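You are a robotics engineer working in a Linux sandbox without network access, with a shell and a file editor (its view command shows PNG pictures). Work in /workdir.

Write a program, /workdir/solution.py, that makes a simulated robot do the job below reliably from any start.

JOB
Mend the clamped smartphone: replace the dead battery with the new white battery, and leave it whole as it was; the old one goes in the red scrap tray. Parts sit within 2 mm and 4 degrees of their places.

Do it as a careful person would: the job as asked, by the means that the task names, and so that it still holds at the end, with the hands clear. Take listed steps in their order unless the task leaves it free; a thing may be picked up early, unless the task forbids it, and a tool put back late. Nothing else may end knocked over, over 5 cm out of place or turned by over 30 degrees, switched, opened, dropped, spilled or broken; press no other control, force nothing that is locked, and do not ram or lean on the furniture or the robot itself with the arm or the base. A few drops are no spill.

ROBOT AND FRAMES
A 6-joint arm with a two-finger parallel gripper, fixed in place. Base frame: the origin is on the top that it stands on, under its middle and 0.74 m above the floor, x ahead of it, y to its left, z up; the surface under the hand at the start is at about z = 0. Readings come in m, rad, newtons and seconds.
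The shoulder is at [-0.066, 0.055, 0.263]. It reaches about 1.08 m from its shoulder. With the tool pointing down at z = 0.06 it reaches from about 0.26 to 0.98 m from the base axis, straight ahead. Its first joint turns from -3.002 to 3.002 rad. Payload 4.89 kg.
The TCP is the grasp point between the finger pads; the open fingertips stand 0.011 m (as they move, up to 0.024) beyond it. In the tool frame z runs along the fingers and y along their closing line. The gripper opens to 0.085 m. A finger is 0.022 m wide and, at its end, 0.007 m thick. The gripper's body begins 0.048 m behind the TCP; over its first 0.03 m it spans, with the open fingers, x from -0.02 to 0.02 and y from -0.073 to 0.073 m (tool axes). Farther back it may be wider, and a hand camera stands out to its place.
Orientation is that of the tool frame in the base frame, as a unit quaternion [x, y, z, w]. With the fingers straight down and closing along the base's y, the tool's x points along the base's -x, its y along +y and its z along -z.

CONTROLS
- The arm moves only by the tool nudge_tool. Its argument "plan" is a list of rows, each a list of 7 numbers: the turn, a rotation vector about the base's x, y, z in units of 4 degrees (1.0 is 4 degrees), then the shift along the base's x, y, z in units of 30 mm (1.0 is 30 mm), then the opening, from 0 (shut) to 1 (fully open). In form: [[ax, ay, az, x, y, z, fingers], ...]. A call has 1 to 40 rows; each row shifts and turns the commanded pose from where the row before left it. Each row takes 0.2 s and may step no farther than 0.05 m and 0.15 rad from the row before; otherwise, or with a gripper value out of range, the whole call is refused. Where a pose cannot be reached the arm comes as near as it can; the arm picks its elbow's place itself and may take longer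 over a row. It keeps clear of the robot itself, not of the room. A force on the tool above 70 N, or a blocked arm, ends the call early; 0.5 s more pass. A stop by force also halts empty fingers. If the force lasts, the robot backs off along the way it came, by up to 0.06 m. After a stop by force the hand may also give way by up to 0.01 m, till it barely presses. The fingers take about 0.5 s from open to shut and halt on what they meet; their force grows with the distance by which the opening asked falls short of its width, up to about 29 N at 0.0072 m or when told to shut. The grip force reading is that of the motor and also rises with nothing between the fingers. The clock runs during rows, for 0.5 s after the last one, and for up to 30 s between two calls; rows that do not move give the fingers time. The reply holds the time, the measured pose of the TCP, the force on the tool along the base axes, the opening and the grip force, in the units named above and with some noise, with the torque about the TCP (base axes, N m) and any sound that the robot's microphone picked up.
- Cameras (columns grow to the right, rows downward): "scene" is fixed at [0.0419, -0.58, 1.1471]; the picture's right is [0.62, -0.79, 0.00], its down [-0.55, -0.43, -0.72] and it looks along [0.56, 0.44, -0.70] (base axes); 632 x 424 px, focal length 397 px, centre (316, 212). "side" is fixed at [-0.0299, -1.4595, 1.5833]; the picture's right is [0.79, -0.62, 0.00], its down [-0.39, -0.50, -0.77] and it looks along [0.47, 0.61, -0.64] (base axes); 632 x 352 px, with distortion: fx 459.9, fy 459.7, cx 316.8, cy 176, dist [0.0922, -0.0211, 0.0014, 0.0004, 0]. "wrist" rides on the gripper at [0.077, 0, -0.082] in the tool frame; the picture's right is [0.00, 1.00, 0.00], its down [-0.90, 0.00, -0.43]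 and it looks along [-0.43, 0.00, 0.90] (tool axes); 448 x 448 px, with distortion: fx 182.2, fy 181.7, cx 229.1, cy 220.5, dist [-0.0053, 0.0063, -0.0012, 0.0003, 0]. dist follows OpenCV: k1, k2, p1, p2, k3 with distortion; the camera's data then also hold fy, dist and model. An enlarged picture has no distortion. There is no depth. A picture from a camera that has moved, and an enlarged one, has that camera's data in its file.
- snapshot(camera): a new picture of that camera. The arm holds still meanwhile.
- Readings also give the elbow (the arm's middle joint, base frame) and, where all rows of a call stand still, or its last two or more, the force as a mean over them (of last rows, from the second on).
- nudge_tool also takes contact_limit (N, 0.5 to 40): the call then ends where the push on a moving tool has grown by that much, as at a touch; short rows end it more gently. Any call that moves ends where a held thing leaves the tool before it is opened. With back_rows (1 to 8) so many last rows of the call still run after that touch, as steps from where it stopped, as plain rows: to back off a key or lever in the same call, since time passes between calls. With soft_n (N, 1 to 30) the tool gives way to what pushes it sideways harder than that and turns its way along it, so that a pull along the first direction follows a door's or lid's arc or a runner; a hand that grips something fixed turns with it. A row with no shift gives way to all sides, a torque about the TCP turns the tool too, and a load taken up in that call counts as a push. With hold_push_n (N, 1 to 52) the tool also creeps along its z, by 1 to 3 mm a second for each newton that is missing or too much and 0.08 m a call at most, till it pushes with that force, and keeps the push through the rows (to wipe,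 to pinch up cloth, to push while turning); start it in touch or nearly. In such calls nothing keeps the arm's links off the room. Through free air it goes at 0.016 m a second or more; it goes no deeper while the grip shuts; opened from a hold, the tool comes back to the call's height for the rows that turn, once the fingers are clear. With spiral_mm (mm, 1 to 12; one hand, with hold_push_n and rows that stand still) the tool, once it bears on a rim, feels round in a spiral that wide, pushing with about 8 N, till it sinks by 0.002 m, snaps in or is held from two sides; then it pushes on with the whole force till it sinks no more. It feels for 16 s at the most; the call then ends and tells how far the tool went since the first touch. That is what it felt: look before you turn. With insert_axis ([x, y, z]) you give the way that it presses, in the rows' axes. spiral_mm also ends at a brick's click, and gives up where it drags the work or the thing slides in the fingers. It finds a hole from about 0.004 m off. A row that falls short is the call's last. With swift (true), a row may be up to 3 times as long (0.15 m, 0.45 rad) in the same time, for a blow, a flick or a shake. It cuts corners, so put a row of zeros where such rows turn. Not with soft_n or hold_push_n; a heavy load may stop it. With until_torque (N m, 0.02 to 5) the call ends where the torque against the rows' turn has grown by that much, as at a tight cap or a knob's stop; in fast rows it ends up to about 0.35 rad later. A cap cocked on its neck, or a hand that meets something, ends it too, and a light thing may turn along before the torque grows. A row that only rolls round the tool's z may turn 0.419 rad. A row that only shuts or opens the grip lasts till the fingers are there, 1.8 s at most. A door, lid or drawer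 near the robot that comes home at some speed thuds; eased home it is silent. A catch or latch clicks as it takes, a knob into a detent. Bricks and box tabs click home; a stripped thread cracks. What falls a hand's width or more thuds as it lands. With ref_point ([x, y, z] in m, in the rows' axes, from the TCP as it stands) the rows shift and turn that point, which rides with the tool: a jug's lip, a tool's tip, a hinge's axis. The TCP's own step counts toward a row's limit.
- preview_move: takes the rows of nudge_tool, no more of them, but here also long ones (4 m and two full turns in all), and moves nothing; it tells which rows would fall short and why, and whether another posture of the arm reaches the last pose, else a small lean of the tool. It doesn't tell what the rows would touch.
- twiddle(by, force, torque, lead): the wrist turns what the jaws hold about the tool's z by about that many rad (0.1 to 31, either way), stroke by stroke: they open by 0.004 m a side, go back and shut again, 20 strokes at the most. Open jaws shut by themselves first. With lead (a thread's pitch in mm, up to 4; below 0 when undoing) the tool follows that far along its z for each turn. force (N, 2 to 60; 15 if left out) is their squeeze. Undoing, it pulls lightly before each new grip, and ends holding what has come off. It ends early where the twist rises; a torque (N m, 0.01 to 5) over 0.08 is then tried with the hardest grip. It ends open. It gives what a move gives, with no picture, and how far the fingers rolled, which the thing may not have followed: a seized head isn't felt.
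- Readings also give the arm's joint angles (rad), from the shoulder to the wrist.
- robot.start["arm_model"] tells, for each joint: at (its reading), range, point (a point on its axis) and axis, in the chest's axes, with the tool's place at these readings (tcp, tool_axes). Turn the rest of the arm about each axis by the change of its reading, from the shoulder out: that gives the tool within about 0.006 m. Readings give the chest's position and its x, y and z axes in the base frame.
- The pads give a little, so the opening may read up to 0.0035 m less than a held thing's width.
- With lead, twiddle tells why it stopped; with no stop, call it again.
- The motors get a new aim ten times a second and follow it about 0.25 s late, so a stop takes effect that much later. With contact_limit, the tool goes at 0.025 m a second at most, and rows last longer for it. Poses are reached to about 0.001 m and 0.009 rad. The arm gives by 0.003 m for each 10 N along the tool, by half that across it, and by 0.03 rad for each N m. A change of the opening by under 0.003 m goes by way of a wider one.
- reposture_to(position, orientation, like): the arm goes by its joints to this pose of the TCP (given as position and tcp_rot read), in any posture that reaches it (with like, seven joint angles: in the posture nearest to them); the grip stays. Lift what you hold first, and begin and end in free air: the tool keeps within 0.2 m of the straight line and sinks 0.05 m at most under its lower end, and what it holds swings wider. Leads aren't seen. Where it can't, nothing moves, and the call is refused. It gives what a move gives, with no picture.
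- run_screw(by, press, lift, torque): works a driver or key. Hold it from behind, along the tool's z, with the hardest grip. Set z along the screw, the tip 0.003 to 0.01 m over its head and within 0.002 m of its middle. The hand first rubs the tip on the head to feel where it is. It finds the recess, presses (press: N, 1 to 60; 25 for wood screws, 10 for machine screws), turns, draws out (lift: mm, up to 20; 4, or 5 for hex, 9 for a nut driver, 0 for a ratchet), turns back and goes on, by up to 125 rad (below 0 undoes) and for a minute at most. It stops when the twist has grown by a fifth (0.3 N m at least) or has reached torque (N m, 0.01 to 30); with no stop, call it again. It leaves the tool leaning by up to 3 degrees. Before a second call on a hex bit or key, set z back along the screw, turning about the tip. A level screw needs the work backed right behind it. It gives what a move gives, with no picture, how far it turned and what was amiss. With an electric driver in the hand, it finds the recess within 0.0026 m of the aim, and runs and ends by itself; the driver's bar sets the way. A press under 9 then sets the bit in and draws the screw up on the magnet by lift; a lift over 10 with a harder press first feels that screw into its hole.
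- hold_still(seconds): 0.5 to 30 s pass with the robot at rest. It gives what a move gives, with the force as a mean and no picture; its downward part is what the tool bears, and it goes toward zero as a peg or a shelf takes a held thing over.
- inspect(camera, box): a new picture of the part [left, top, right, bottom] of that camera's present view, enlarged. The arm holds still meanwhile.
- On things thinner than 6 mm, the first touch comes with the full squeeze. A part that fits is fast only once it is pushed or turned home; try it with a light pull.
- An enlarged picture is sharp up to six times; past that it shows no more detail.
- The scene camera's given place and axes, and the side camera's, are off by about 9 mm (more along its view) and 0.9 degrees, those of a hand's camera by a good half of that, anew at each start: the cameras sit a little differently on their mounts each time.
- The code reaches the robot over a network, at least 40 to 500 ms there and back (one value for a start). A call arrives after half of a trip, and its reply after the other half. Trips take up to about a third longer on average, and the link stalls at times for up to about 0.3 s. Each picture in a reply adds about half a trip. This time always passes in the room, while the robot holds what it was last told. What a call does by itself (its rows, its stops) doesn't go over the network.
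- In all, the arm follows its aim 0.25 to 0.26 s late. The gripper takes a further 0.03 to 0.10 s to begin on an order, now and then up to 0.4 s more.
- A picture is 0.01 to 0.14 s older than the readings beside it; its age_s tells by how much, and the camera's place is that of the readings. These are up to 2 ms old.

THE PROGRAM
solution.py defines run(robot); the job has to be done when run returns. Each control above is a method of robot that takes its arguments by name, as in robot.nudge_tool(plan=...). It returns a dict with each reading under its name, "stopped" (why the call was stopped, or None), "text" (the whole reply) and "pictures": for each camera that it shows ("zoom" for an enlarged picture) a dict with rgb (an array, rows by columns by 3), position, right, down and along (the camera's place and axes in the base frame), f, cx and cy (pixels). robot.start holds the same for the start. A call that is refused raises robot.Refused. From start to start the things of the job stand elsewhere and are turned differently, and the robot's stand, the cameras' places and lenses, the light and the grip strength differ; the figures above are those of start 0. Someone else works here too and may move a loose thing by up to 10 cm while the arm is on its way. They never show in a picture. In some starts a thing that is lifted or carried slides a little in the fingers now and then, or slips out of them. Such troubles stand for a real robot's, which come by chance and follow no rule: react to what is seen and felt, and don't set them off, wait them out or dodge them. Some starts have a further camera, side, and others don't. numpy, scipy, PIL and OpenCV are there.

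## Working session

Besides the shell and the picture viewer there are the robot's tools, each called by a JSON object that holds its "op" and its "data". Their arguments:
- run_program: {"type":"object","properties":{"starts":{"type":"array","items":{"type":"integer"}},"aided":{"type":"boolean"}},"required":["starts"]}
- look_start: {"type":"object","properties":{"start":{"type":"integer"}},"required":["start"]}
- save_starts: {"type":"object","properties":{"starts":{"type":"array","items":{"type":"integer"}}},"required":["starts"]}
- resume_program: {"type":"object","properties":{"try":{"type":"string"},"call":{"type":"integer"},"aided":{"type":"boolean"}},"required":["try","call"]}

Start 0 reads:
time_s: 0.0
position: [0.1587, 0.5586, 0.3344]
tcp_rot: [0.0, 1.0, 0.0, 0.0]
force: [-0.7, 0.5, 0.3]
ft_torque: [-0.01, -0.02, 0.01]
opening: 0.085
finger_force: 0.0
joint angles: [1.157, 0.175, 0.0, 1.669, 1.843, 1.571, 1.157]
elbow: [0.0824, 0.0703, 0.6809]
chest position: [-0.0001, 0.0, 0.263]
chest axes: [[1.0, -0.0002, 0.0], [0.0002, 1.0, 0.0], [0.0, 0.0, 1.0]]
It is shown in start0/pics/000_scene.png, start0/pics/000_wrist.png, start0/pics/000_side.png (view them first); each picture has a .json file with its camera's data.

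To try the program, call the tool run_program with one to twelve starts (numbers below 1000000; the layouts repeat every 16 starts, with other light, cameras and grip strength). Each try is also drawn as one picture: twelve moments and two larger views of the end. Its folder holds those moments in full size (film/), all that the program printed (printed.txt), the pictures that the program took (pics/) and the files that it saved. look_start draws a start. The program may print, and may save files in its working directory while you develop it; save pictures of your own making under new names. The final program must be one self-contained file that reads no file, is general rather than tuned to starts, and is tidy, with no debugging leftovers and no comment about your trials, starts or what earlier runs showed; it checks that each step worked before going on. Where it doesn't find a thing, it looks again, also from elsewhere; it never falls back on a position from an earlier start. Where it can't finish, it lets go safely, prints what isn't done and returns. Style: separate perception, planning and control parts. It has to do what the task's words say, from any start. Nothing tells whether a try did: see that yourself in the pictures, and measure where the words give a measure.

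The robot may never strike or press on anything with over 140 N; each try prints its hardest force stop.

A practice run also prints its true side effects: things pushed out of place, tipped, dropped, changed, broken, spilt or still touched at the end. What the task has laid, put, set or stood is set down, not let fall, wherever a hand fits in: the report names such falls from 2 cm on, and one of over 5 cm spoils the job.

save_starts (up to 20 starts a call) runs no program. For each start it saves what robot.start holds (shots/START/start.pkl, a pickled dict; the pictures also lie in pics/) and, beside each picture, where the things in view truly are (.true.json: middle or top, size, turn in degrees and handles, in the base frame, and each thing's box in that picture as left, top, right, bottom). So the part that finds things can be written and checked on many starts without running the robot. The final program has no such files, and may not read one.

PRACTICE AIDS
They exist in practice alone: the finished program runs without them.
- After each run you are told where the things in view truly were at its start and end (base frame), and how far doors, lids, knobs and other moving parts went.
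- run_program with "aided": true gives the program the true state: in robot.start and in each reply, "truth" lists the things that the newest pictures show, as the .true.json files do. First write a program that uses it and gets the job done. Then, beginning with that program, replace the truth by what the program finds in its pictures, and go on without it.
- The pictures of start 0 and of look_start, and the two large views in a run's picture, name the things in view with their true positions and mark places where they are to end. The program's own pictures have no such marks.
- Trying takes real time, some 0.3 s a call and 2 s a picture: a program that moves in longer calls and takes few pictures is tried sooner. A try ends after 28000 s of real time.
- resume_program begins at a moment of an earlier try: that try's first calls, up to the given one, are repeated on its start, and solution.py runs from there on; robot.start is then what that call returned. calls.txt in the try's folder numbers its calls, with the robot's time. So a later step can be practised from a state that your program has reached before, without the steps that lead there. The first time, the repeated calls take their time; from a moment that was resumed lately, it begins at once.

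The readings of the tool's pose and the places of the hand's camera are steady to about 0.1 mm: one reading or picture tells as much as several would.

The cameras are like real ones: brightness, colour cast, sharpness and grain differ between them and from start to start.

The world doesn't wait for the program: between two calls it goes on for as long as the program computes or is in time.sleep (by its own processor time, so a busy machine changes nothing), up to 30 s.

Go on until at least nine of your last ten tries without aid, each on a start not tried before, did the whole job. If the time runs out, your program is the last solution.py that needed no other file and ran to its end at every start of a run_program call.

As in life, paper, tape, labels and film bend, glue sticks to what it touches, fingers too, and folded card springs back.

```bash
cd /workdir; ls -laR . | head -50; cat start0/pics/*.json; nproc; free -g; python3 -V
```

```text
.:
total 16
drwxr-xr-x  4 agent agent 4096 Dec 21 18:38 .
drwxr-xr-x 22 root  root  4096 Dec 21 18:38 ..
drwxr-xr-x  2 agent agent 4096 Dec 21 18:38 pics
drwxr-xr-x  3 agent agent 4096 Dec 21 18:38 start0

./pics:
total 8
drwxr-xr-x 2 agent agent 4096 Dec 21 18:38 .
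drwxr-xr-x 4 agent agent 4096 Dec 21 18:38 ..

./start0:
total 12
drwxr-xr-x 3 agent agent 4096 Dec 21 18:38 .
drwxr-xr-x 4 agent agent 4096 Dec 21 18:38 ..
drwxr-xr-x 2 agent agent 4096 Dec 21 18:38 pics

./start0/pics:
total 996
drwxr-xr-x 2 agent agent   4096 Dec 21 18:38 .
drwxr-xr-x 3 agent agent   4096 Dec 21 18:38 ..
-rw-r--r-- 1 agent agent    197 Jan  1  1970 000_scene.json
-rw-r--r-- 1 agent agent 405929 Jan  1  1970 000_scene.png
-rw-r--r-- 1 agent agent    277 Jan  1  1970 000_side.json
-rw-r--r-- 1 agent agent 331142 Jan  1  1970 000_side.png
-rw-r--r-- 1 agent agent    272 Jan  1  1970 000_wrist.json
-rw-r--r-- 1 agent agent 255554 Jan  1  1970 000_wrist.png
{"position": [0.0419, -0.58, 1.1471], "right": [0.6178, -0.7864, 0.0], "down": [-0.5495, -0.4317, -0.7154], "along": [0.5625, 0.4419, -0.6988], "f": 396.6, "cx": 316.0, "cy": 212.0, "age_s": 0.033}{"position": [-0.0299, -1.4595, 1.5833], "right": [0.788, -0.6157, 0.0], "down": [-0.3944, -0.5048, -0.7679], "along": [0.4728, 0.6051, -0.6406], "f": 459.9, "cx": 316.8, "cy": 176.0, "fy": 459.7, "dist": [0.0922, -0.0211, 0.0014, 0.0004, 0], "model": "radial", "age_s": 0.033}{"position": [0.0823, 0.558, 0.4161], "right": [-0.0011, 1.0, 0.0001], "down": [0.9027, 0.001, 0.4303], "along": [0.4303, 0.0006, -0.9027], "f": 182.2, "cx": 229.1, "cy": 220.5, "fy": 181.7, "dist": [-0.0053, 0.0063, -0.0012, 0.0003, 0], "model": "radial", "age_s": 0.043}2
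               total        used        free      shared  buff/cache   available
Mem:               3           0           3           0           0           3
Swap:              0           0           0
Python 3.13.15
```

View /workdir/start0/pics/000_scene.png

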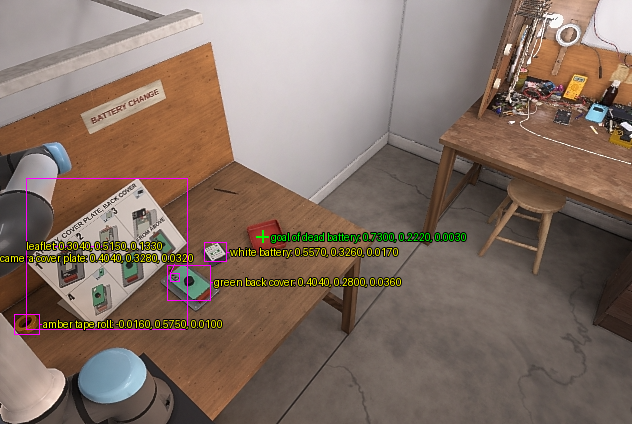

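View /workdir/start0/pics/000_wrist.png

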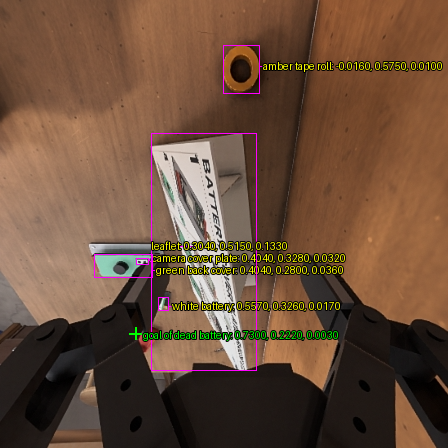

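View /workdir/start0/pics/000_side.png

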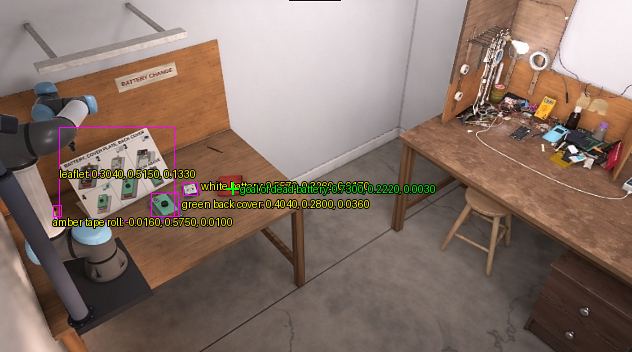

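{"op": "save_starts", "data": {"starts": [0,1,2,3,4,5,6,7,8,9,10,11,12,13,14,15]}}

```text
shots/0: start.pkl, pics/000_scene.true.json, pics/000_wrist.true.json, pics/000_side.true.json
shots/1: start.pkl, pics/000_scene.true.json, pics/000_wrist.true.json, pics/000_side.true.json
shots/2: start.pkl, pics/000_scene.true.json, pics/000_wrist.true.json, pics/000_side.true.json
shots/3: start.pkl, pics/000_scene.true.json, pics/000_wrist.true.json, pics/000_side.true.json
shots/4: start.pkl, pics/000_scene.true.json, pics/000_wrist.true.json, pics/000_side.true.json
shots/5: start.pkl, pics/000_scene.true.json, pics/000_wrist.true.json, pics/000_side.true.json
shots/6: start.pkl, pics/000_scene.true.json, pics/000_wrist.true.json, pics/000_side.true.json
shots/7: start.pkl, pics/000_scene.true.json, pics/000_wrist.true.json, pics/000_side.true.json
shots/8: start.pkl, pics/000_scene.true.json, pics/000_wrist.true.json, pics/000_side.true.json
shots/9: start.pkl, pics/000_scene.true.json, pics/000_wrist.true.json, pics/000_side.true.json
shots/10: start.pkl, pics/000_scene.true.json, pics/000_wrist.true.json, pics/000_side.true.json
shots/11: start.pkl, pics/000_scene.true.json, pics/000_wrist.true.json, pics/000_side.true.json
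start 12: the simulator could not run this start; take another
shots/13: start.pkl, pics/000_scene.true.json, pics/000_wrist.true.json, pics/000_side.true.json
shots/14: start.pkl, pics/000_scene.true.json, pics/000_wrist.true.json, pics/000_side.true.json
shots/15: start.pkl, pics/000_scene.true.json, pics/000_wrist.true.json, pics/000_side.true.json
```

{"op": "look_start", "data": {"start": 1}}

```text
time_s: 0.0
position: [0.2855, 0.4479, 0.2557]
tcp_rot: [0.0, 1.0, 0.0, 0.0]
force: [0.0, -0.3, -0.2]
ft_torque: [0.0, -0.02, 0.01]
opening: 0.0851
finger_force: 0.0
joint angles: [0.834, 0.094, 0.0, 1.979, 2.072, 1.571, 0.834]
elbow: [0.0812, 0.0356, 0.6864]
chest position: [-0.0, -0.0, 0.263]
chest axes: [[1.0, -0.0002, 0.0], [0.0002, 1.0, 0.0], [0.0, 0.0, 1.0]]
pictures: runs/002_start1/pics/000_scene.png, runs/002_start1/pics/000_wrist.png, runs/002_start1/pics/000_side.png
```

```bash
cd /workdir; cat shots/0/pics/000_scene.true.json; echo; python3 -c "
import pickle
s=pickle.load(open('shots/0/start.pkl','rb'))
for k,v in s.items():
    if k=='pictures':
        for c,p in v.items(): print(c,{a:(b if a!='rgb' else b.shape) for a,b in p.items()})
    else: print(k,v)
"
python3 - <<'E'
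import json,glob,pickle
for i in range(16):
    try: s=pickle.load(open(f'/workdir/shots/{i}/start.pkl','rb'))
    except: continue
    print('---',i,s['position'],s['tcp_rot'],list(s['pictures']))
    t=json.load(open(f'/workdir/shots/{i}/pics/000_scene.true.json'))
    print(json.dumps(t))
E
```

```text
{"time_s": 0.0, "things": [{"name": "white battery", "centre": [0.557, 0.326, 0.017], "size": [0.055, 0.084, 0.005], "yaw": -16.0, "tilt": 0, "foot_top_z": [0.014, 0.019], "box": [204, 242, 226, 261]}, {"name": "camera cover plate", "centre": [0.404, 0.328, 0.032], "size": [0.061, 0.041, 0.007], "yaw": 0.0, "tilt": 0, "foot_top_z": [0.029, 0.036], "box": [170, 273, 179, 281]}, {"name": "green back cover", "centre": [0.404, 0.28, 0.036], "size": [0.072, 0.148, 0.022], "yaw": 0.0, "tilt": 0, "foot_top_z": [0.025, 0.047], "box": [167, 265, 210, 300]}, {"name": "red scrap tray", "top": [0.73, 0.222, 0.003], "size": [0.108, 0.124], "yaw": -32.0}, {"name": "leaflet", "centre": [0.304, 0.515, 0.133], "size": [0.42, 0.193, 0.265], "yaw": 8.0, "tilt": 0, "foot_top_z": [0.0, 0.265], "box": [26, 178, 187, 329]}, {"name": "amber tape roll", "centre": [-0.016, 0.575, 0.01], "size": [0.061, 0.063, 0.02], "yaw": 0.0, "tilt": 0, "foot_top_z": [0.0, 0.02], "box": [14, 314, 39, 334]}]}
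stopped None
text time_s: 0.0
position: [0.1587, 0.5586, 0.3344]
tcp_rot: [0.0, 1.0, 0.0, 0.0]
force: [-0.7, 0.5, 0.3]
ft_torque: [-0.01, -0.02, 0.01]
opening: 0.085
finger_force: 0.0
joint angles: [1.157, 0.175, 0.0, 1.669, 1.843, 1.571, 1.157]
elbow: [0.0824, 0.0703, 0.6809]
chest position: [-0.0001, 0.0, 0.263]
chest axes: [[1.0, -0.0002, 0.0], [0.0002, 1.0, 0.0], [0.0, 0.0, 1.0]]
time_s 0.0
position [0.1587, 0.5586, 0.3344]
tcp_rot [0.0, 1.0, 0.0, 0.0]
force [-0.7, 0.5, 0.3]
ft_torque [-0.01, -0.02, 0.01]
opening 0.085
finger_force 0.0
joint angles [1.157, 0.175, 0.0, 1.669, 1.843, 1.571, 1.157]
elbow [0.0824, 0.0703, 0.6809]
chest position [-0.0001, 0.0, 0.263]
chest axes [[1.0, -0.0002, 0.0], [0.0002, 1.0, 0.0], [0.0, 0.0, 1.0]]
scene {'position': array([ 0.0419, -0.58  ,  1.1471]), 'right': array([ 0.6178, -0.7864,  0.    ]), 'down': array([-0.5495, -0.4317, -0.7154]), 'along': array([ 0.5625,  0.4419, -0.6988]), 'f': 396.6, 'cx': 316.0, 'cy': 212.0, 'age_s': 0.033, 'rgb': (424, 632, 3)}
wrist {'position': array([0.0823, 0.558 , 0.4161]), 'right': array([-1.1e-03,  1.0e+00,  1.0e-04]), 'down': array([0.9027, 0.001 , 0.4303]), 'along': array([ 4.303e-01,  6.000e-04, -9.027e-01]), 'f': 182.2, 'cx': 229.1, 'cy': 220.5, 'fy': 181.7, 'dist': array([-0.0053,  0.0063, -0.0012,  0.0003,  0.    ]), 'model': 'radial', 'age_s': 0.043, 'rgb': (448, 448, 3)}
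side {'position': array([-0.0299, -1.4595,  1.5833]), 'right': array([ 0.788 , -0.6157,  0.    ]), 'down': array([-0.3944, -0.5048, -0.7679]), 'along': array([ 0.4728,  0.6051, -0.6406]), 'f': 459.9, 'cx': 316.8, 'cy': 176.0, 'fy': 459.7, 'dist': array([ 0.0922, -0.0211,  0.0014,  0.0004,  0.    ]), 'model': 'radial', 'age_s': 0.033, 'rgb': (352, 632, 3)}
arm_model {'at': [1.15768, 0.17436, 0.0, 1.66784, 1.84254, 1.5708, 1.15803], 'range': [[-2.96706, 2.96706], [-1.65806, 1.95477], [0.0, 0.0], [0.03491, 2.86234], [-1.15192, 4.76475], [-2.96706, 2.96706], [-3.05433, 3.05433]], 'point': [[0.06, 0.0, 0.0], [-0.0664, 0.0554, 0.0], [-0.0664, 0.0554, 0.0], [0.0832, 0.0703, 0.4186], [0.2348, 0.4162, 0.3135], [0.1185, 0.4672, 0.3135], [0.1587, 0.5588, 0.2135]], 'axis': [[0.0, 0.0, 1.0], [-0.9158, 0.4015, 0.0], [0.0, 0.0, 0.0], [-0.9158, 0.4015, 0.0], [0.9158, -0.4015, 0.0], [-0.4015, -0.9158, -0.0002], [0.0, 0.0002, -1.0]], 'slides': [False, False, False, False, False, False, False], 'tcp': [0.1587, 0.5588, 0.0714], 'tool_axes': [[-1.0, 0.0004, 0.0], [0.0004, 1.0, 0.0002], [0.0, 0.0002, -1.0]]}
--- 0 [0.1587, 0.5586, 0.3344] [0.0, 1.0, 0.0, 0.0] ['scene', 'wrist', 'side']
{"time_s": 0.0, "things": [{"name": "white battery", "centre": [0.557, 0.326, 0.017], "size": [0.055, 0.084, 0.005], "yaw": -16.0, "tilt": 0, "foot_top_z": [0.014, 0.019], "box": [204, 242, 226, 261]}, {"name": "camera cover plate", "centre": [0.404, 0.328, 0.032], "size": [0.061, 0.041, 0.007], "yaw": 0.0, "tilt": 0, "foot_top_z": [0.029, 0.036], "box": [170, 273, 179, 281]}, {"name": "green back cover", "centre": [0.404, 0.28, 0.036], "size": [0.072, 0.148, 0.022], "yaw": 0.0, "tilt": 0, "foot_top_z": [0.025, 0.047], "box": [167, 265, 210, 300]}, {"name": "red scrap tray", "top": [0.73, 0.222, 0.003], "size":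 [0.108, 0.124], "yaw": -32.0}, {"name": "leaflet", "centre": [0.304, 0.515, 0.133], "size": [0.42, 0.193, 0.265], "yaw": 8.0, "tilt": 0, "foot_top_z": [0.0, 0.265], "box": [26, 178, 187, 329]}, {"name": "amber tape roll", "centre": [-0.016, 0.575, 0.01], "size": [0.061, 0.063, 0.02], "yaw": 0.0, "tilt": 0, "foot_top_z": [0.0, 0.02], "box": [14, 314, 39, 334]}]}
--- 1 [0.2855, 0.4479, 0.2557] [0.0, 1.0, 0.0, 0.0] ['scene', 'wrist', 'side']
{"time_s": 0.0, "things": [{"name": "white battery", "centre": [0.555, 0.198, 0.017], "size": [0.055, 0.084, 0.005], "yaw": 34.0, "tilt": 0, "foot_top_z": [0.014, 0.019], "box": [194, 238, 217, 250]}, {"name": "camera cover plate", "centre": [0.404, 0.228, 0.032], "size": [0.061, 0.041, 0.007], "yaw": 0.0, "tilt": 0, "foot_top_z": [0.029, 0.036], "box": [155, 255, 163, 262]}, {"name": "green back cover", "centre": [0.404, 0.18, 0.036], "size": [0.072, 0.148, 0.022], "yaw": 0.0, "tilt": 0, "foot_top_z": [0.025, 0.047], "box": [152, 249, 188, 280]}, {"name": "red scrap tray", "top": [0.703, 0.288, 0.003], "size": [0.108, 0.124], "yaw": -2.0}, {"name": "leaflet", "centre": [0.336, 0.409, 0.133], "size": [0.42, 0.193, 0.265], "yaw": 8.0, "tilt": 0, "foot_top_z": [0.0, 0.265], "box": [34, 164, 187, 292]}, {"name": "amber tape roll", "centre": [-0.016, 0.475, 0.01], "size": [0.061, 0.063, 0.02], "yaw": 0.0, "tilt": 0, "foot_top_z": [0.0, 0.02], "box": [15, 277, 31, 285]}]}
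--- 2 [0.432, 0.1099, 0.3449] [0.001, 1.0, 0.0, 0.0] ['scene', 'wrist', 'side']
{"time_s": 0.0, "things": [{"name": "white battery", "centre": [0.525, 0.295, 0.017], "size": [0.055, 0.084, 0.005], "yaw": -3.0, "tilt": 0, "foot_top_z": [0.014, 0.019], "box": [268, 95, 280, 103]}, {"name": "camera cover plate", "centre": [0.354, 0.328, 0.032], "size": [0.061, 0.041, 0.007], "yaw": 0.0, "tilt": 0, "foot_top_z": [0.029, 0.036]}, {"name": "green back cover", "centre": [0.354, 0.28, 0.036], "size": [0.072, 0.148, 0.022], "yaw": 0.0, "tilt": 0, "foot_top_z": [0.025, 0.047], "box": [248, 81, 268, 95]}, {"name": "red scrap tray", "top": [0.673, 0.334, 0.003], "size": [0.108, 0.124], "yaw": 12.0}, {"name": "battery rest", "centre": [0.524, 0.289, 0.007], "size": [0.074, 0.094, 0.014], "yaw": -3.0, "tilt": 0, "foot_top_z": [0.0, 0.014], "box": [267, 98, 282, 106]}]}
--- 3 [0.2866, 0.3606, 0.342] [0.0, 1.0, 0.0, -0.001] ['scene', 'wrist', 'side']
{"time_s": 0.0, "things": [{"name": "white battery", "centre": [0.476, 0.334, 0.017], "size": [0.055, 0.084, 0.005], "yaw": -4.0, "tilt": 0, "foot_top_z": [0.014, 0.019], "box": [176, 248, 204, 269]}, {"name": "camera cover plate", "centre": [0.354, 0.328, 0.032], "size": [0.061, 0.041, 0.007], "yaw": 0.0, "tilt": 0, "foot_top_z": [0.029, 0.036], "box": [146, 279, 157, 288]}, {"name": "green back cover", "centre": [0.354, 0.28, 0.036], "size": [0.072, 0.148, 0.022], "yaw": 0.0, "tilt": 0, "foot_top_z": [0.025, 0.047], "box": [142, 269, 194, 308]}, {"name": "red scrap tray", "top": [0.625, 0.219, 0.003], "size": [0.108, 0.124], "yaw": 2.0}, {"name": "leaflet", "centre": [0.428, 0.526, 0.133], "size": [0.42, 0.193, 0.265], "yaw": -3.0, "tilt": 0, "foot_top_z": [0.0, 0.265], "box": [30, 146, 207, 300]}, {"name": "battery rest", "centre": [0.476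, 0.328, 0.007], "size": [0.074, 0.094, 0.014], "yaw": -4.0, "tilt": 0, "foot_top_z": [0.0, 0.014], "box": [172, 248, 209, 275]}]}
--- 4 [0.3886, 0.2588, 0.3098] [0.0, 1.0, 0.0, 0.0] ['scene', 'wrist', 'side']
{"time_s": 0.0, "things": [{"name": "white battery", "centre": [0.468, 0.296, 0.017], "size": [0.055, 0.084, 0.005], "yaw": 13.0, "tilt": 0, "foot_top_z": [0.014, 0.019], "box": [338, 85, 350, 92]}, {"name": "camera cover plate", "centre": [0.304, 0.328, 0.032], "size": [0.061, 0.041, 0.007], "yaw": 0.0, "tilt": 0, "foot_top_z": [0.029, 0.036]}, {"name": "green back cover", "centre": [0.304, 0.28, 0.036], "size": [0.072, 0.148, 0.022], "yaw": 0.0, "tilt": 0, "foot_top_z": [0.025, 0.047], "box": [327, 69, 347, 78]}, {"name": "red scrap tray", "top": [0.62, 0.227, 0.003], "size": [0.108, 0.124], "yaw": 15.0}, {"name": "battery rest", "centre": [0.469, 0.29, 0.007], "size": [0.074, 0.094, 0.014], "yaw": 13.0, "tilt": 0, "foot_top_z": [0.0, 0.014], "box": [336, 86, 351, 95]}, {"name": "leaflet", "centre": [0.239, 0.519, 0.133], "size": [0.42, 0.193, 0.265], "yaw": 11.0, "tilt": 0, "foot_top_z": [0.0, 0.265], "box": [341, 17, 389, 85]}, {"name": "red scrap tray", "centre": [0.62, 0.227, 0.012], "size": [0.125, 0.14, 0.024], "yaw": 15.0, "tilt": 0, "foot_top_z": [0.0, 0.024], "box": [329, 95, 353, 113]}]}
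--- 5 [0.3092, -0.5356, 0.3212] [0.0, 1.0, 0.0, 0.0] ['scene', 'wrist', 'side']
{"time_s": 0.0, "things": [{"name": "white battery", "centre": [0.198, -0.42, 0.017], "size": [0.055, 0.084, 0.005], "yaw": -75.0, "tilt": 0, "foot_top_z": [0.014, 0.019], "box": [179, 217, 202, 232]}, {"name": "camera cover plate", "centre": [0.228, -0.254, 0.032], "size": [0.061, 0.041, 0.007], "yaw": -90.0, "tilt": 0, "foot_top_z": [0.029, 0.036]}, {"name": "green back cover", "centre": [0.18, -0.254, 0.036], "size": [0.072, 0.148, 0.022], "yaw": -90.0, "tilt": 0, "foot_top_z": [0.025, 0.047], "box": [138, 230, 167, 259]}, {"name": "red scrap tray", "top": [0.184, -0.56, 0.003], "size": [0.108, 0.124], "yaw": -88.0}, {"name": "red scrap tray", "centre": [0.184, -0.56, 0.012], "size": [0.125, 0.14, 0.024], "yaw": -88.0, "tilt": 0, "foot_top_z": [0.0, 0.024], "box": [201, 197, 243, 228]}, {"name": "leaflet", "centre": [0.417, -0.296, 0.133], "size": [0.42, 0.193, 0.265], "yaw": -95.0, "tilt": 0, "foot_top_z": [0.0, 0.265], "box": [50, 138, 195, 249]}, {"name": "battery rest", "centre": [0.192, -0.422, 0.007], "size": [0.074, 0.094, 0.014], "yaw": -75.0, "tilt": 0, "foot_top_z": [0.0, 0.014], "box": [176, 224, 206, 237]}, {"name": "steel tweezers", "centre": [0.455, -0.674, 0.002], "size": [0.009, 0.12, 0.006], "yaw": -70.0, "tilt": 1, "foot_top_z": [-0.002, 0.006], "box": [204, 173, 224, 180]}]}
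--- 6 [0.4716, -0.0205, 0.296] [0.0, 1.0, 0.0, 0.0] ['scene', 'wrist', 'side']
{"time_s": 0.0, "things": [{"name": "white battery", "centre": [0.45, 0.186, 0.017], "size": [0.055, 0.084, 0.005], "yaw": 0.0, "tilt": 0, "foot_top_z": [0.014, 0.019], "box": [327, 93, 337, 99]}, {"name": "camera cover plate", "centre": [0.304, 0.228, 0.032], "size": [0.061, 0.041, 0.007], "yaw": 0.0, "tilt": 0, "foot_top_z": [0.029, 0.036]}, {"name": "green back cover", "centre": [0.304, 0.18, 0.036], "size": [0.072, 0.148, 0.022], "yaw": 0.0, "tilt": 0, "foot_top_z": [0.025, 0.047], "box": [316, 80, 335, 89]}, {"name": "red scrap tray", "top": [0.632, 0.19, 0.003], "size": [0.108, 0.124], "yaw": 12.0}, {"name": "battery rest", "centre": [0.45, 0.18, 0.007], "size": [0.074, 0.094, 0.014], "yaw": 0.0, "tilt": 0, "foot_top_z": [0.0, 0.014], "box": [325, 94, 338, 102]}, {"name": "red scrap tray", "centre": [0.632, 0.19, 0.012], "size": [0.125, 0.14, 0.024], "yaw": 12.0, "tilt": 0, "foot_top_z": [0.0, 0.024], "box": [330, 102, 352, 119]}]}
--- 7 [0.1576, 0.5379, 0.2641] [0.0, 1.0, 0.0, 0.0] ['scene', 'wrist', 'side']
{"time_s": 0.0, "things": [{"name": "white battery", "centre": [0.411, 0.277, 0.017], "size": [0.055, 0.084, 0.005], "yaw": -14.0, "tilt": 0, "foot_top_z": [0.014, 0.019], "box": [243, 102, 257, 110]}, {"name": "camera cover plate", "centre": [0.254, 0.328, 0.032], "size": [0.061, 0.041, 0.007], "yaw": 0.0, "tilt": 0, "foot_top_z": [0.029, 0.036]}, {"name": "green back cover", "centre": [0.254, 0.28, 0.036], "size": [0.072, 0.148, 0.022], "yaw": 0.0, "tilt": 0, "foot_top_z": [0.025, 0.047], "box": [223, 88, 245, 102]}, {"name": "red scrap tray", "top": [0.56, 0.203, 0.003], "size": [0.108, 0.124], "yaw": -20.0}, {"name": "leaflet", "centre": [0.313, 0.531, 0.133], "size": [0.42, 0.193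, 0.265], "yaw": -10.0, "tilt": 0, "foot_top_z": [0.0, 0.265], "box": [239, 37, 295, 104]}, {"name": "amber tape roll", "centre": [-0.166, 0.575, 0.01], "size": [0.061, 0.063, 0.02], "yaw": 0.0, "tilt": 0, "foot_top_z": [0.0, 0.02], "box": [221, 55, 230, 61]}]}
--- 8 [-0.008, -0.4689, 0.3366] [0.0, 1.0, 0.0, 0.0] ['scene', 'wrist', 'side']
{"time_s": 0.0, "things": [{"name": "white battery", "centre": [0.278, -0.358, 0.017], "size": [0.055, 0.084, 0.005], "yaw": -64.0, "tilt": 0, "foot_top_z": [0.014, 0.019], "box": [287, 94, 297, 101]}, {"name": "camera cover plate", "centre": [0.328, -0.204, 0.032], "size": [0.061, 0.041, 0.007], "yaw": -90.0, "tilt": 0, "foot_top_z": [0.029, 0.036]}, {"name": "green back cover", "centre": [0.28, -0.204, 0.036], "size": [0.072, 0.148, 0.022], "yaw": -90.0, "tilt": 0, "foot_top_z": [0.025, 0.047], "box": [272, 80, 291, 92]}, {"name": "red scrap tray", "top": [0.239, -0.523, 0.003], "size": [0.108, 0.124], "yaw": -79.0}, {"name": "red scrap tray", "centre": [0.239, -0.523, 0.012], "size": [0.125, 0.14, 0.024], "yaw": -79.0, "tilt": 0, "foot_top_z": [0.0, 0.024], "box": [289, 102, 312, 119]}, {"name": "battery rest", "centre": [0.272, -0.361, 0.007], "size": [0.074, 0.094, 0.014], "yaw": -64.0, "tilt": 0, "foot_top_z": [0.0, 0.014], "box": [286, 96, 299, 104]}]}
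--- 9 [0.2011, 0.5444, 0.3019] [0.0, 1.0, 0.0, 0.0] ['scene', 'wrist', 'side']
{"time_s": 0.0, "things": [{"name": "white battery", "centre": [0.403, 0.305, 0.017], "size": [0.055, 0.084, 0.005], "yaw": -32.0, "tilt": 0, "foot_top_z": [0.014, 0.019], "box": [172, 227, 186, 246]}, {"name": "camera cover plate", "centre": [0.254, 0.328, 0.032], "size": [0.061, 0.041, 0.007], "yaw": 0.0, "tilt": 0, "foot_top_z": [0.029, 0.036], "box": [137, 250, 144, 257]}, {"name": "green back cover", "centre": [0.254, 0.28, 0.036], "size": [0.072, 0.148, 0.022], "yaw": 0.0, "tilt": 0, "foot_top_z": [0.025, 0.047], "box": [135, 242, 166, 277]}, {"name": "red scrap tray", "top": [0.591, 0.336, 0.003], "size": [0.108, 0.124], "yaw": -26.0}, {"name": "leaflet", "centre": [0.182, 0.533, 0.133], "size": [0.42, 0.193, 0.265], "yaw": 12.0, "tilt": 0, "foot_top_z": [0.0, 0.265], "box": [51, 160, 162, 278]}, {"name": "battery rest", "centre": [0.4, 0.299, 0.007], "size": [0.074, 0.094, 0.014], "yaw": -32.0, "tilt": 0, "foot_top_z": [0.0, 0.014], "box": [171, 229, 190, 250]}]}
--- 10 [0.2484, 0.3839, 0.2596] [0.0, 1.0, 0.0, 0.0] ['scene', 'wrist', 'side']
{"time_s": 0.0, "things": [{"name": "white battery", "centre": [0.439, 0.265, 0.017], "size": [0.055, 0.084, 0.005], "yaw": -32.0, "tilt": 0, "foot_top_z": [0.014, 0.019], "box": [179, 229, 196, 244]}, {"name": "camera cover plate", "centre": [0.304, 0.328, 0.032], "size": [0.061, 0.041, 0.007], "yaw": 0.0, "tilt": 0, "foot_top_z": [0.029, 0.036]}, {"name": "green back cover", "centre": [0.304, 0.28, 0.036], "size": [0.072, 0.148, 0.022], "yaw": 0.0, "tilt": 0, "foot_top_z": [0.025, 0.047], "box": [138, 233, 169, 262]}, {"name": "red scrap tray", "top": [0.628, 0.327, 0.003], "size": [0.108, 0.124], "yaw": -30.0}, {"name": "leaflet", "centre": [0.264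, 0.508, 0.133], "size": [0.42, 0.193, 0.265], "yaw": 10.0, "tilt": 0, "foot_top_z": [0.0, 0.265], "box": [40, 150, 182, 263]}, {"name": "battery rest", "centre": [0.436, 0.259, 0.007], "size": [0.074, 0.094, 0.014], "yaw": -32.0, "tilt": 0, "foot_top_z": [0.0, 0.014], "box": [177, 231, 199, 249]}]}
--- 11 [0.2742, 0.5097, 0.3498] [0.0, 1.0, 0.0, 0.0] ['scene', 'wrist', 'side']
{"time_s": 0.0, "things": [{"name": "white battery", "centre": [0.556, 0.263, 0.017], "size": [0.055, 0.084, 0.005], "yaw": -7.0, "tilt": 0, "foot_top_z": [0.014, 0.019], "box": [177, 252, 200, 273]}, {"name": "camera cover plate", "centre": [0.404, 0.278, 0.032], "size": [0.061, 0.041, 0.007], "yaw": 0.0, "tilt": 0, "foot_top_z": [0.029, 0.036], "box": [139, 284, 148, 292]}, {"name": "green back cover", "centre": [0.404, 0.23, 0.036], "size": [0.072, 0.148, 0.022], "yaw": 0.0, "tilt": 0, "foot_top_z": [0.025, 0.047], "box": [136, 275, 178, 313]}, {"name": "red scrap tray", "top": [0.723, 0.231, 0.003], "size": [0.108, 0.124], "yaw": -7.0}, {"name": "leaflet", "centre": [0.459, 0.497, 0.133], "size": [0.42, 0.193, 0.265], "yaw": -4.0, "tilt": 0, "foot_top_z": [0.0, 0.265], "box": [31, 164, 190, 297]}, {"name": "amber tape roll", "centre": [-0.016, 0.525, 0.01], "size": [0.061, 0.063, 0.02], "yaw": 0.0, "tilt": 0, "foot_top_z": [0.0, 0.02], "box": [0, 321, 9, 339]}]}
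--- 13 [0.5426, 0.2414, 0.276] [0.0, 1.0, 0.0, 0.0] ['scene', 'wrist', 'side']
{"time_s": 0.0, "things": [{"name": "white battery", "centre": [0.559, 0.157, 0.017], "size": [0.055, 0.084, 0.005], "yaw": -22.0, "tilt": 0, "foot_top_z": [0.014, 0.019], "box": [172, 240, 188, 259]}, {"name": "camera cover plate", "centre": [0.404, 0.228, 0.032], "size": [0.061, 0.041, 0.007], "yaw": 0.0, "tilt": 0, "foot_top_z": [0.029, 0.036], "box": [127, 255, 134, 263]}, {"name": "green back cover", "centre": [0.404, 0.18, 0.036], "size": [0.072, 0.148, 0.022], "yaw": 0.0, "tilt": 0, "foot_top_z": [0.025, 0.047], "box": [124, 248, 156, 284]}, {"name": "red scrap tray", "top": [0.705, 0.235, 0.003], "size": [0.108, 0.124], "yaw": 5.0}, {"name": "leaflet", "centre": [0.491, 0.453, 0.133], "size": [0.42, 0.193, 0.265], "yaw": 6.0, "tilt": 0, "foot_top_z": [0.0, 0.265], "box": [63, 142, 187, 258]}, {"name": "battery rest", "centre": [0.557, 0.151, 0.007], "size": [0.074, 0.094, 0.014], "yaw": -22.0, "tilt": 0, "foot_top_z": [0.0, 0.014], "box": [171, 241, 191, 264]}, {"name": "red scrap tray", "centre": [0.705, 0.235, 0.012], "size": [0.125, 0.14, 0.024], "yaw": 5.0, "tilt": 0, "foot_top_z": [0.0, 0.024], "box": [181, 202, 222, 237]}, {"name": "steel tweezers", "centre": [0.824, 0.455, 0.002], "size": [0.009, 0.12, 0.006], "yaw": 20.0, "tilt": 1, "foot_top_z": [-0.002, 0.006], "box": [192, 175, 210, 184]}]}
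--- 14 [0.3933, -0.2959, 0.3146] [0.0, 1.0, 0.0, 0.0] ['scene', 'wrist', 'side']
{"time_s": 0.0, "things": [{"name": "white battery", "centre": [0.219, -0.409, 0.017], "size": [0.055, 0.084, 0.005], "yaw": -105.0, "tilt": 0, "foot_top_z": [0.014, 0.019], "box": [190, 234, 207, 252]}, {"name": "camera cover plate", "centre": [0.228, -0.254, 0.032], "size": [0.061, 0.041, 0.007], "yaw": -90.0, "tilt": 0, "foot_top_z": [0.029, 0.036], "box": [156, 259, 163, 266]}, {"name": "green back cover", "centre": [0.18, -0.254, 0.036], "size": [0.072, 0.148, 0.022], "yaw": -90.0, "tilt": 0, "foot_top_z": [0.025, 0.047], "box": [154, 252, 186, 285]}, {"name": "red scrap tray", "top": [0.084, -0.546, 0.003], "size": [0.108, 0.124], "yaw": -90.0}, {"name": "leaflet", "centre": [0.44, -0.169, 0.133], "size": [0.42, 0.193, 0.265], "yaw": -88.0, "tilt": 0, "foot_top_z": [0.0, 0.265], "box": [40, 176, 178, 282]}, {"name": "battery rest", "centre": [0.213, -0.407, 0.007], "size": [0.074, 0.094, 0.014], "yaw": -105.0, "tilt": 0, "foot_top_z": [0.0, 0.014], "box": [188, 234, 210, 257]}]}
--- 15 [0.327, 0.4443, 0.3391] [0.0, 1.0, 0.0, -0.001] ['scene', 'wrist', 'side']
{"time_s": 0.0, "things": [{"name": "white battery", "centre": [0.48, 0.334, 0.017], "size": [0.055, 0.084, 0.005], "yaw": 20.0, "tilt": 0, "foot_top_z": [0.014, 0.019], "box": [144, 226, 166, 243]}, {"name": "camera cover plate", "centre": [0.354, 0.328, 0.032], "size": [0.061, 0.041, 0.007], "yaw": 0.0, "tilt": 0, "foot_top_z": [0.029, 0.036], "box": [116, 246, 122, 253]}, {"name": "green back cover", "centre": [0.354, 0.28, 0.036], "size": [0.072, 0.148, 0.022], "yaw": 0.0, "tilt": 0, "foot_top_z": [0.025, 0.047], "box": [113, 240, 143, 274]}, {"name": "red scrap tray", "top": [0.521, 0.154, 0.003], "size": [0.108, 0.124], "yaw":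 6.0}, {"name": "leaflet", "centre": [0.485, 0.528, 0.133], "size": [0.42, 0.193, 0.265], "yaw": 2.0, "tilt": 0, "foot_top_z": [0.0, 0.265], "box": [55, 136, 192, 245]}, {"name": "battery rest", "centre": [0.482, 0.328, 0.007], "size": [0.074, 0.094, 0.014], "yaw": 20.0, "tilt": 0, "foot_top_z": [0.0, 0.014], "box": [142, 226, 170, 248]}]}
```

View /workdir/runs/002_start1/pics/000_scene.png

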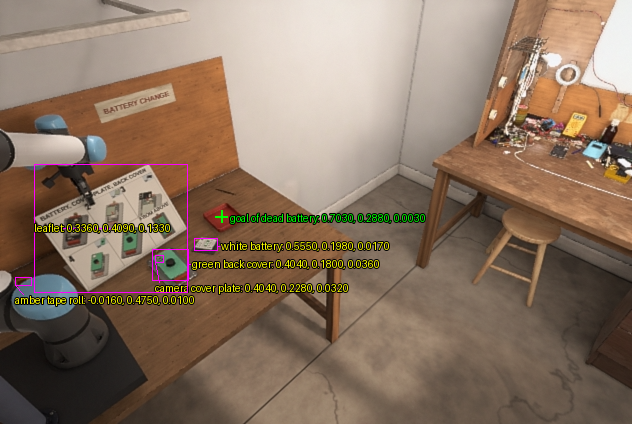

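```bash
cd /workdir; mkdir -p dev; cat > dev/montage.py <<'E'
import sys
from PIL import Image, ImageDraw
def montage(files,out,cols=3,scale=1.0,labels=None):
    ims=[Image.open(f).convert('RGB') if isinstance(f,str) else Image.fromarray(f) for f in files]
    w=int(max(i.width for i in ims)*scale);h=int(max(i.height for i in ims)*scale)
    rows=(len(ims)+cols-1)//cols
    M=Image.new('RGB',(w*cols,h*rows))
    for k,i in enumerate(ims):
        i=i.resize((int(i.width*scale),int(i.height*scale)),Image.LANCZOS)
        d=ImageDraw.Draw(i);d.text((3,3),labels[k] if labels else (files[k][-40:] if isinstance(files[k],str) else str(k)),fill=(255,255,0))
        M.paste(i,((k%cols)*w,(k//cols)*h))
    M.save(out)
if __name__=='__main__':
    montage(sys.argv[4:],sys.argv[1],int(sys.argv[2]),float(sys.argv[3]))
E
python3 dev/montage.py dev/m1.png 3 1 shots/{0,2,3,4,5,6,7,8,9}/pics/000_scene.png
python3 dev/montage.py dev/m2.png 3 1 shots/{0,2,3,4,5,6,7,8,9}/pics/000_side.png
```

```text
(no output)
```

View /workdir/dev/m1.png

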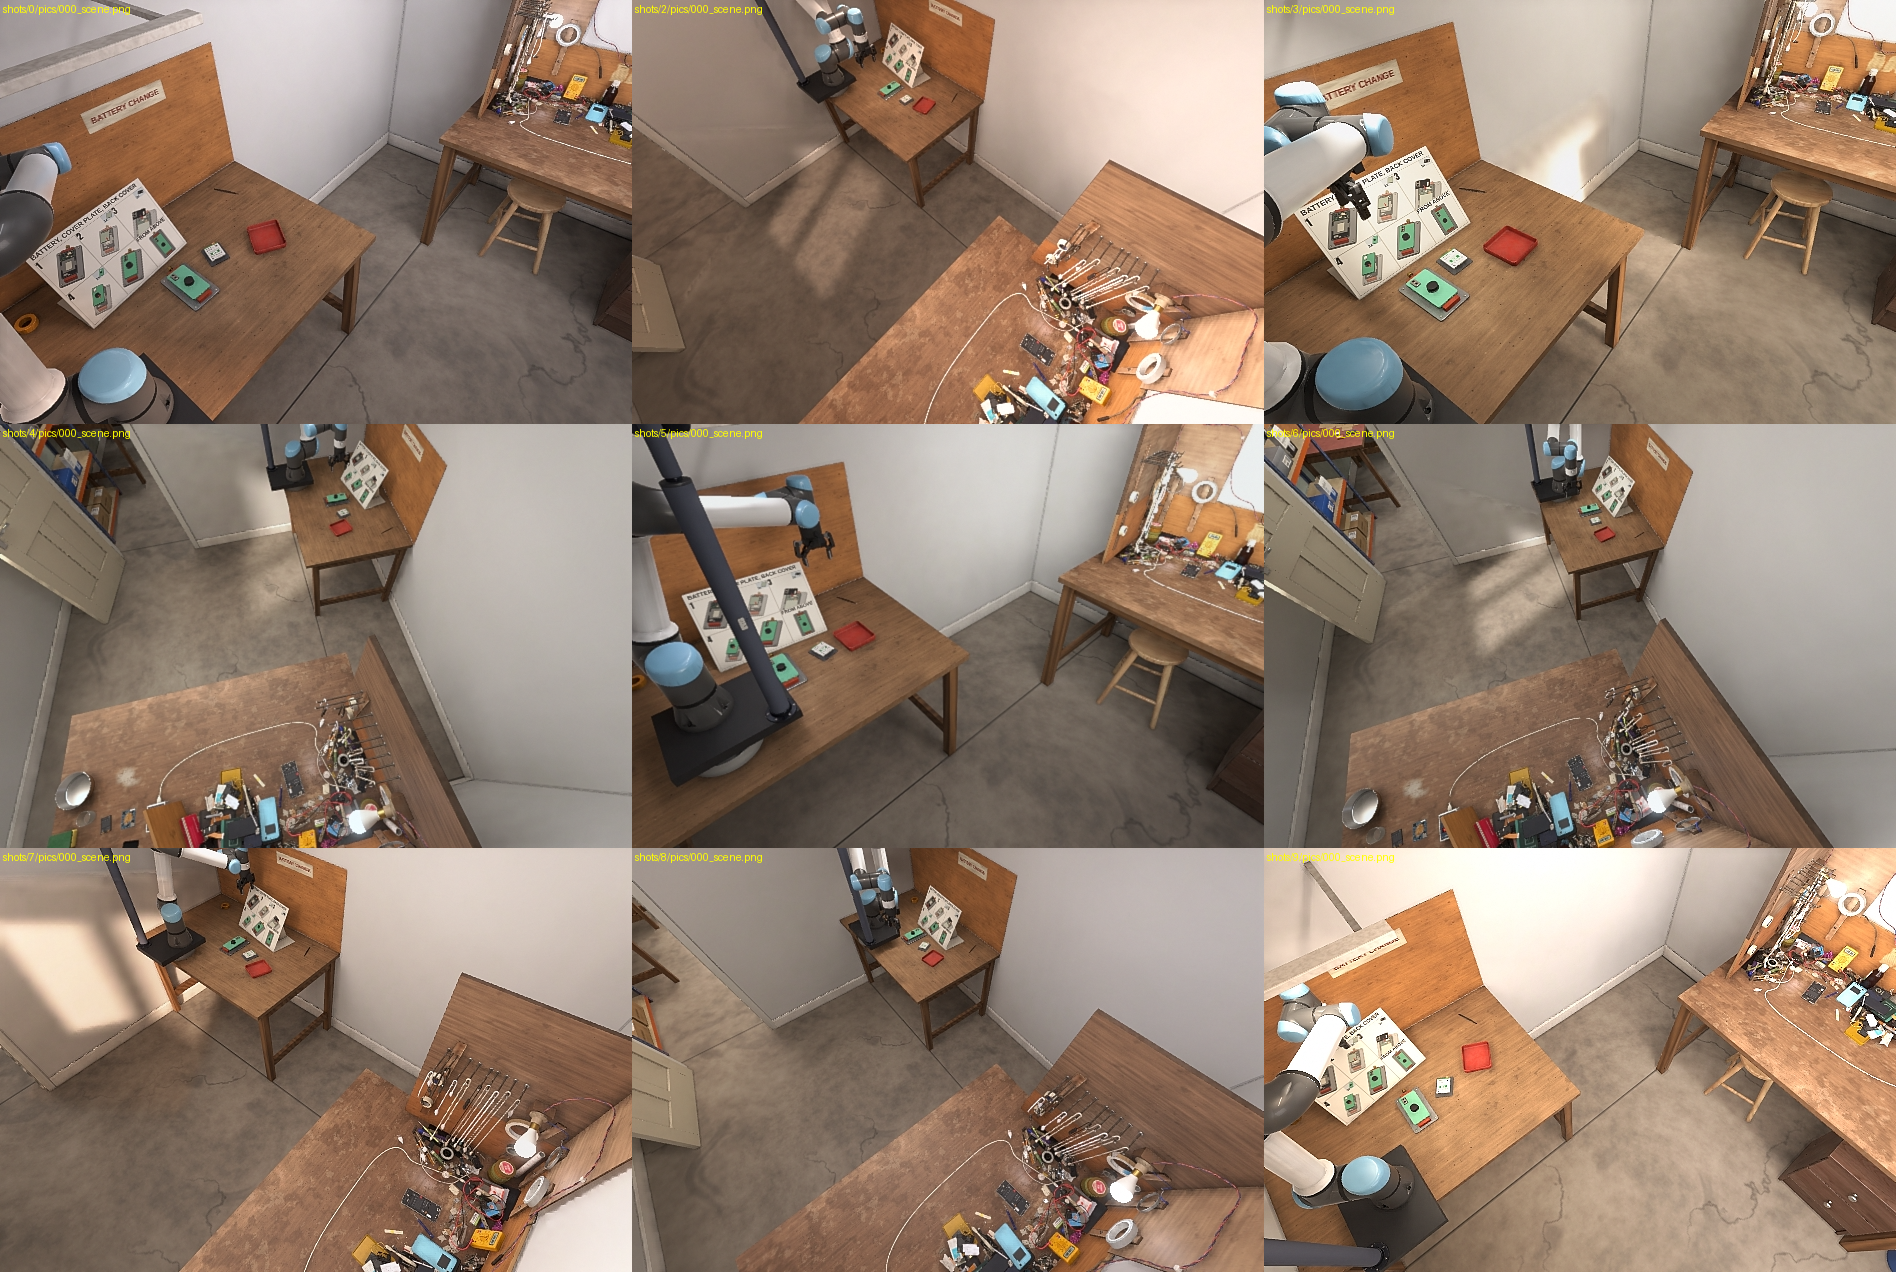

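```bash
cd /workdir; cat > dev/base.py <<'E'
import numpy as np, pickle, json
from scipy.spatial.transform import Rotation as Rot
from PIL import Image
def down(yaw_deg, pitch_deg=0):
    return Rot.from_euler('z',yaw_deg,degrees=True)*Rot.from_euler('y',pitch_deg,degrees=True)*Rot.from_quat([0,1,0,0])
class Arm:
    def __init__(s,robot):
        s.r=robot; s.last=robot.start; s.p=np.array(robot.start['position'],float); s.R=Rot.from_quat(robot.start['tcp_rot']); s.g=min(1,robot.start['opening']/0.085)
    def sync(s):
        s.p=np.array(s.last['position'],float); s.R=Rot.from_quat(s.last['tcp_rot'])
    def go(s,p=None,R=None,g=None,step=0.04,astep=0.13,hold=0,say=True,**kw):
        p=s.p if p is None else np.array(p,float); R=s.R if R is None else R
        if g is not None: s.g=g
        d=p-s.p; rv=(R*s.R.inv()).as_rotvec()
        n=max(1,int(np.ceil(max(np.linalg.norm(d)/step,np.linalg.norm(rv)/astep))))
        rows=[list(rv/n/np.radians(4))+list(d/n/0.03)+[s.g]]*n+[[0]*6+[s.g]]*hold
        rows=[[float(v) for v in r] for r in rows]
        while rows:
            s.last=s.r.nudge_tool(plan=rows[:40],**kw); rows=rows[40:]
            if s.last['stopped']: break
        s.p=p;s.R=R
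        L=s.last
        if say: print('go',np.round(p,4),'->',L['position'],L['tcp_rot'],'F',L['force'],'T',L['ft_torque'],'open',L['opening'],L['finger_force'],'stop',L['stopped'],'t',L['time_s'], [l for l in L['text'].split('\n') if 'sound' in l or 'heard' in l])
        if L['stopped']: s.sync()
        return L
    def zoom(s,cam,box,name=None):
        L=s.r.inspect(camera=cam,box=[int(b) for b in box]); P=L['pictures']['zoom']
        print('zoom',name,P['rgb'].shape,{k:v for k,v in P.items() if k!='rgb'})
        if name: pickle.dump(L,open(name+'.pkl','wb'))
        return P
    def snap(s,cam,name=None):
        L=s.r.snapshot(camera=cam)
        if name: pickle.dump(L,open(name+'.pkl','wb'))
        return L['pictures'][cam]
E
cat > dev/e1.py <<'E'
def run(robot):
    a=Arm(robot)
    a.zoom('scene',[20,170,195,335],'leaf')
    a.zoom('scene',[150,230,250,320],'phone')
    L=a.go([0.1587,0.5586,0.40]); print(L['text']); print(L.keys(), L['pictures'].keys())
    a.go([0.33,0.25,0.40],down(90))
    # look at the leaflet
    a.go([0.33,0.30,0.25],down(98,-25))
    a.snap('wrist','w1')
    a.zoom('wrist',[0,0,448,448],'w1z')
    a.zoom('wrist',[74,60,374,300],'w1z2')
    a.go([0.33,0.25,0.30],down(0))
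    a.go([0.45,0.28,0.15],down(0))
    a.snap('wrist','w2')
    a.zoom('wrist',[100,60,350,310],'w2z')
    a.go([0.60,0.32,0.10],down(0))
    a.snap('wrist','w3')
    a.zoom('wrist',[100,60,350,310],'w3z')
E
cat dev/base.py dev/e1.py > solution.py
```

```text
(no output)
```

{"op": "run_program", "data": {"starts": [0], "aided": true}}

```text
start 0: the program ran to its end; ended at 14 s after 15 calls; force stops 0; side effects: none; picture: runs/003_start0/film.png
truly, at the start (base frame, m): white battery middle [0.557, 0.326, 0.017], turned -16.0 degrees; camera cover plate middle [0.404, 0.328, 0.032], turned 0.0 degrees; green back cover middle [0.404, 0.28, 0.036], turned 0.0 degrees; red scrap tray top [0.73, 0.222, 0.003], turned -32.0 degrees; leaflet middle [0.304, 0.515, 0.133], turned 8.0 degrees; amber tape roll middle [-0.016, 0.575, 0.01], turned 0.0 degrees
truly, at the end (base frame, m): white battery middle [0.557, 0.326, 0.017], turned -16.0 degrees; camera cover plate middle [0.404, 0.328, 0.032], turned 0.0 degrees; green back cover middle [0.404, 0.28, 0.036], turned 0.0 degrees; red scrap tray top [0.73, 0.222, 0.003], turned -32.0 degrees; battery rest middle [0.555, 0.32, 0.007], turned -16.0 degrees; red scrap tray middle [0.73, 0.222, 0.012], turned -32.0 degrees; steel tweezers middle [0.824, 0.555, 0.002], turned 20.0 degrees; leaflet middle [0.304, 0.515, 0.133], turned 8.0 degrees
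ce: 0.1
joint angles: [1.155, 0.143, 0.0, 1.536, 1.682, 1.571, 1.157]
elbow: [0.0778, 0.0588, 0.6836]
joints allow a turn about the tool's z of: [1.745, -4.189]
chest position: [-0.0001, 0.0, 0.263]
chest axes: [[1.0, 0.0, 0.0], [0.0, 1.0, 0.0], [0.0, 0.0, 1.0]]
dict_keys(['stopped', 'text', 'time_s', 'position', 'tcp_rot', 'force', 'ft_torque', 'opening', 'finger_force', 'joint angles', 'elbow', "joints allow a turn about the tool's z of", 'chest position', 'chest axes', 'truth', 'pictures']) dict_keys([])
go [0.33 0.25 0.4 ] -> [0.2776, 0.3477, 0.3985] [-0.52, 0.854, 0.004, 0.0] F [-0.1, 0.1, -0.1] T [-0.01, 0.02, 0.0] open 0.085 0.1 stop stopped in row 11: the arm was blocked (upper arm on something outside); the commanded pose is now the measured one t 4.5 []
go [0.33 0.3  0.25] -> [0.2915, 0.3466, 0.3927] [-0.526, 0.85, 0.009, 0.002] F [0.1, 0.0, -0.6] T [-0.01, 0.01, -0.01] open 0.085 0.0 stop stopped in row 2: the arm was blocked (upper arm on something outside); the commanded pose is now the measured one t 6.2 []
zoom w1z (448, 448, 3) {'position': array([0.2581, 0.2759, 0.4736]), 'right': array([-0.8956,  0.4446,  0.0135]), 'down': array([0.4042, 0.8009, 0.4417]), 'along': array([ 0.1856,  0.4011, -0.897 ]), 'f': 182.7, 'cx': 229.0, 'cy': 219.6, 'age_s': 0.031}
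zoom w1z2 (448, 448, 3) {'position': array([0.2581, 0.2759, 0.4737]), 'right': array([-0.8956,  0.4446,  0.0135]), 'down': array([0.4042, 0.8009, 0.4418]), 'along': array([ 0.1856,  0.4011, -0.897 ]), 'f': 271.8, 'cx': 231.7, 'cy': 283.9, 'age_s': 0.054}
go [0.33 0.25 0.3 ] -> [0.3282, 0.2512, 0.3006] [0.0, 1.0, 0.002, 0.001] F [-0.3, 0.0, 0.8] T [0.01, -0.01, 0.0] open 0.085 0.1 stop None t 9.6 []
go [0.45 0.28 0.15] -> [0.4467, 0.2791, 0.1496] [-0.002, 1.0, 0.0, -0.001] F [0.7, 0.3, -0.2] T [-0.01, 0.0, 0.03] open 0.085 0.1 stop None t 11.3 []
zoom w2z (448, 448, 3) {'position': array([0.3707, 0.2786, 0.2313]), 'right': array([-0.0041,  1.    ,  0.0019]), 'down': array([0.9016, 0.0029, 0.4325]), 'along': array([ 0.4325,  0.0035, -0.9016]), 'f': 325.8, 'cx': 231.3, 'cy': 286.9, 'age_s': 0.034}
go [0.6  0.32 0.1 ] -> [0.5995, 0.3201, 0.1008] [-0.002, 1.0, 0.0, 0.0] F [0.3, -0.1, -0.4] T [-0.01, 0.01, 0.01] open 0.085 0.0 stop None t 13.6 []
zoom w3z (448, 448, 3) {'position': array([0.5234, 0.3193, 0.1821]), 'right': array([-0.0043,  1.    ,  0.0022]), 'down': array([0.9016, 0.0029, 0.4325]), 'along': array([ 0.4325,  0.0038, -0.9016]), 'f': 325.8, 'cx': 231.3, 'cy': 286.9, 'age_s': 0.051}
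```

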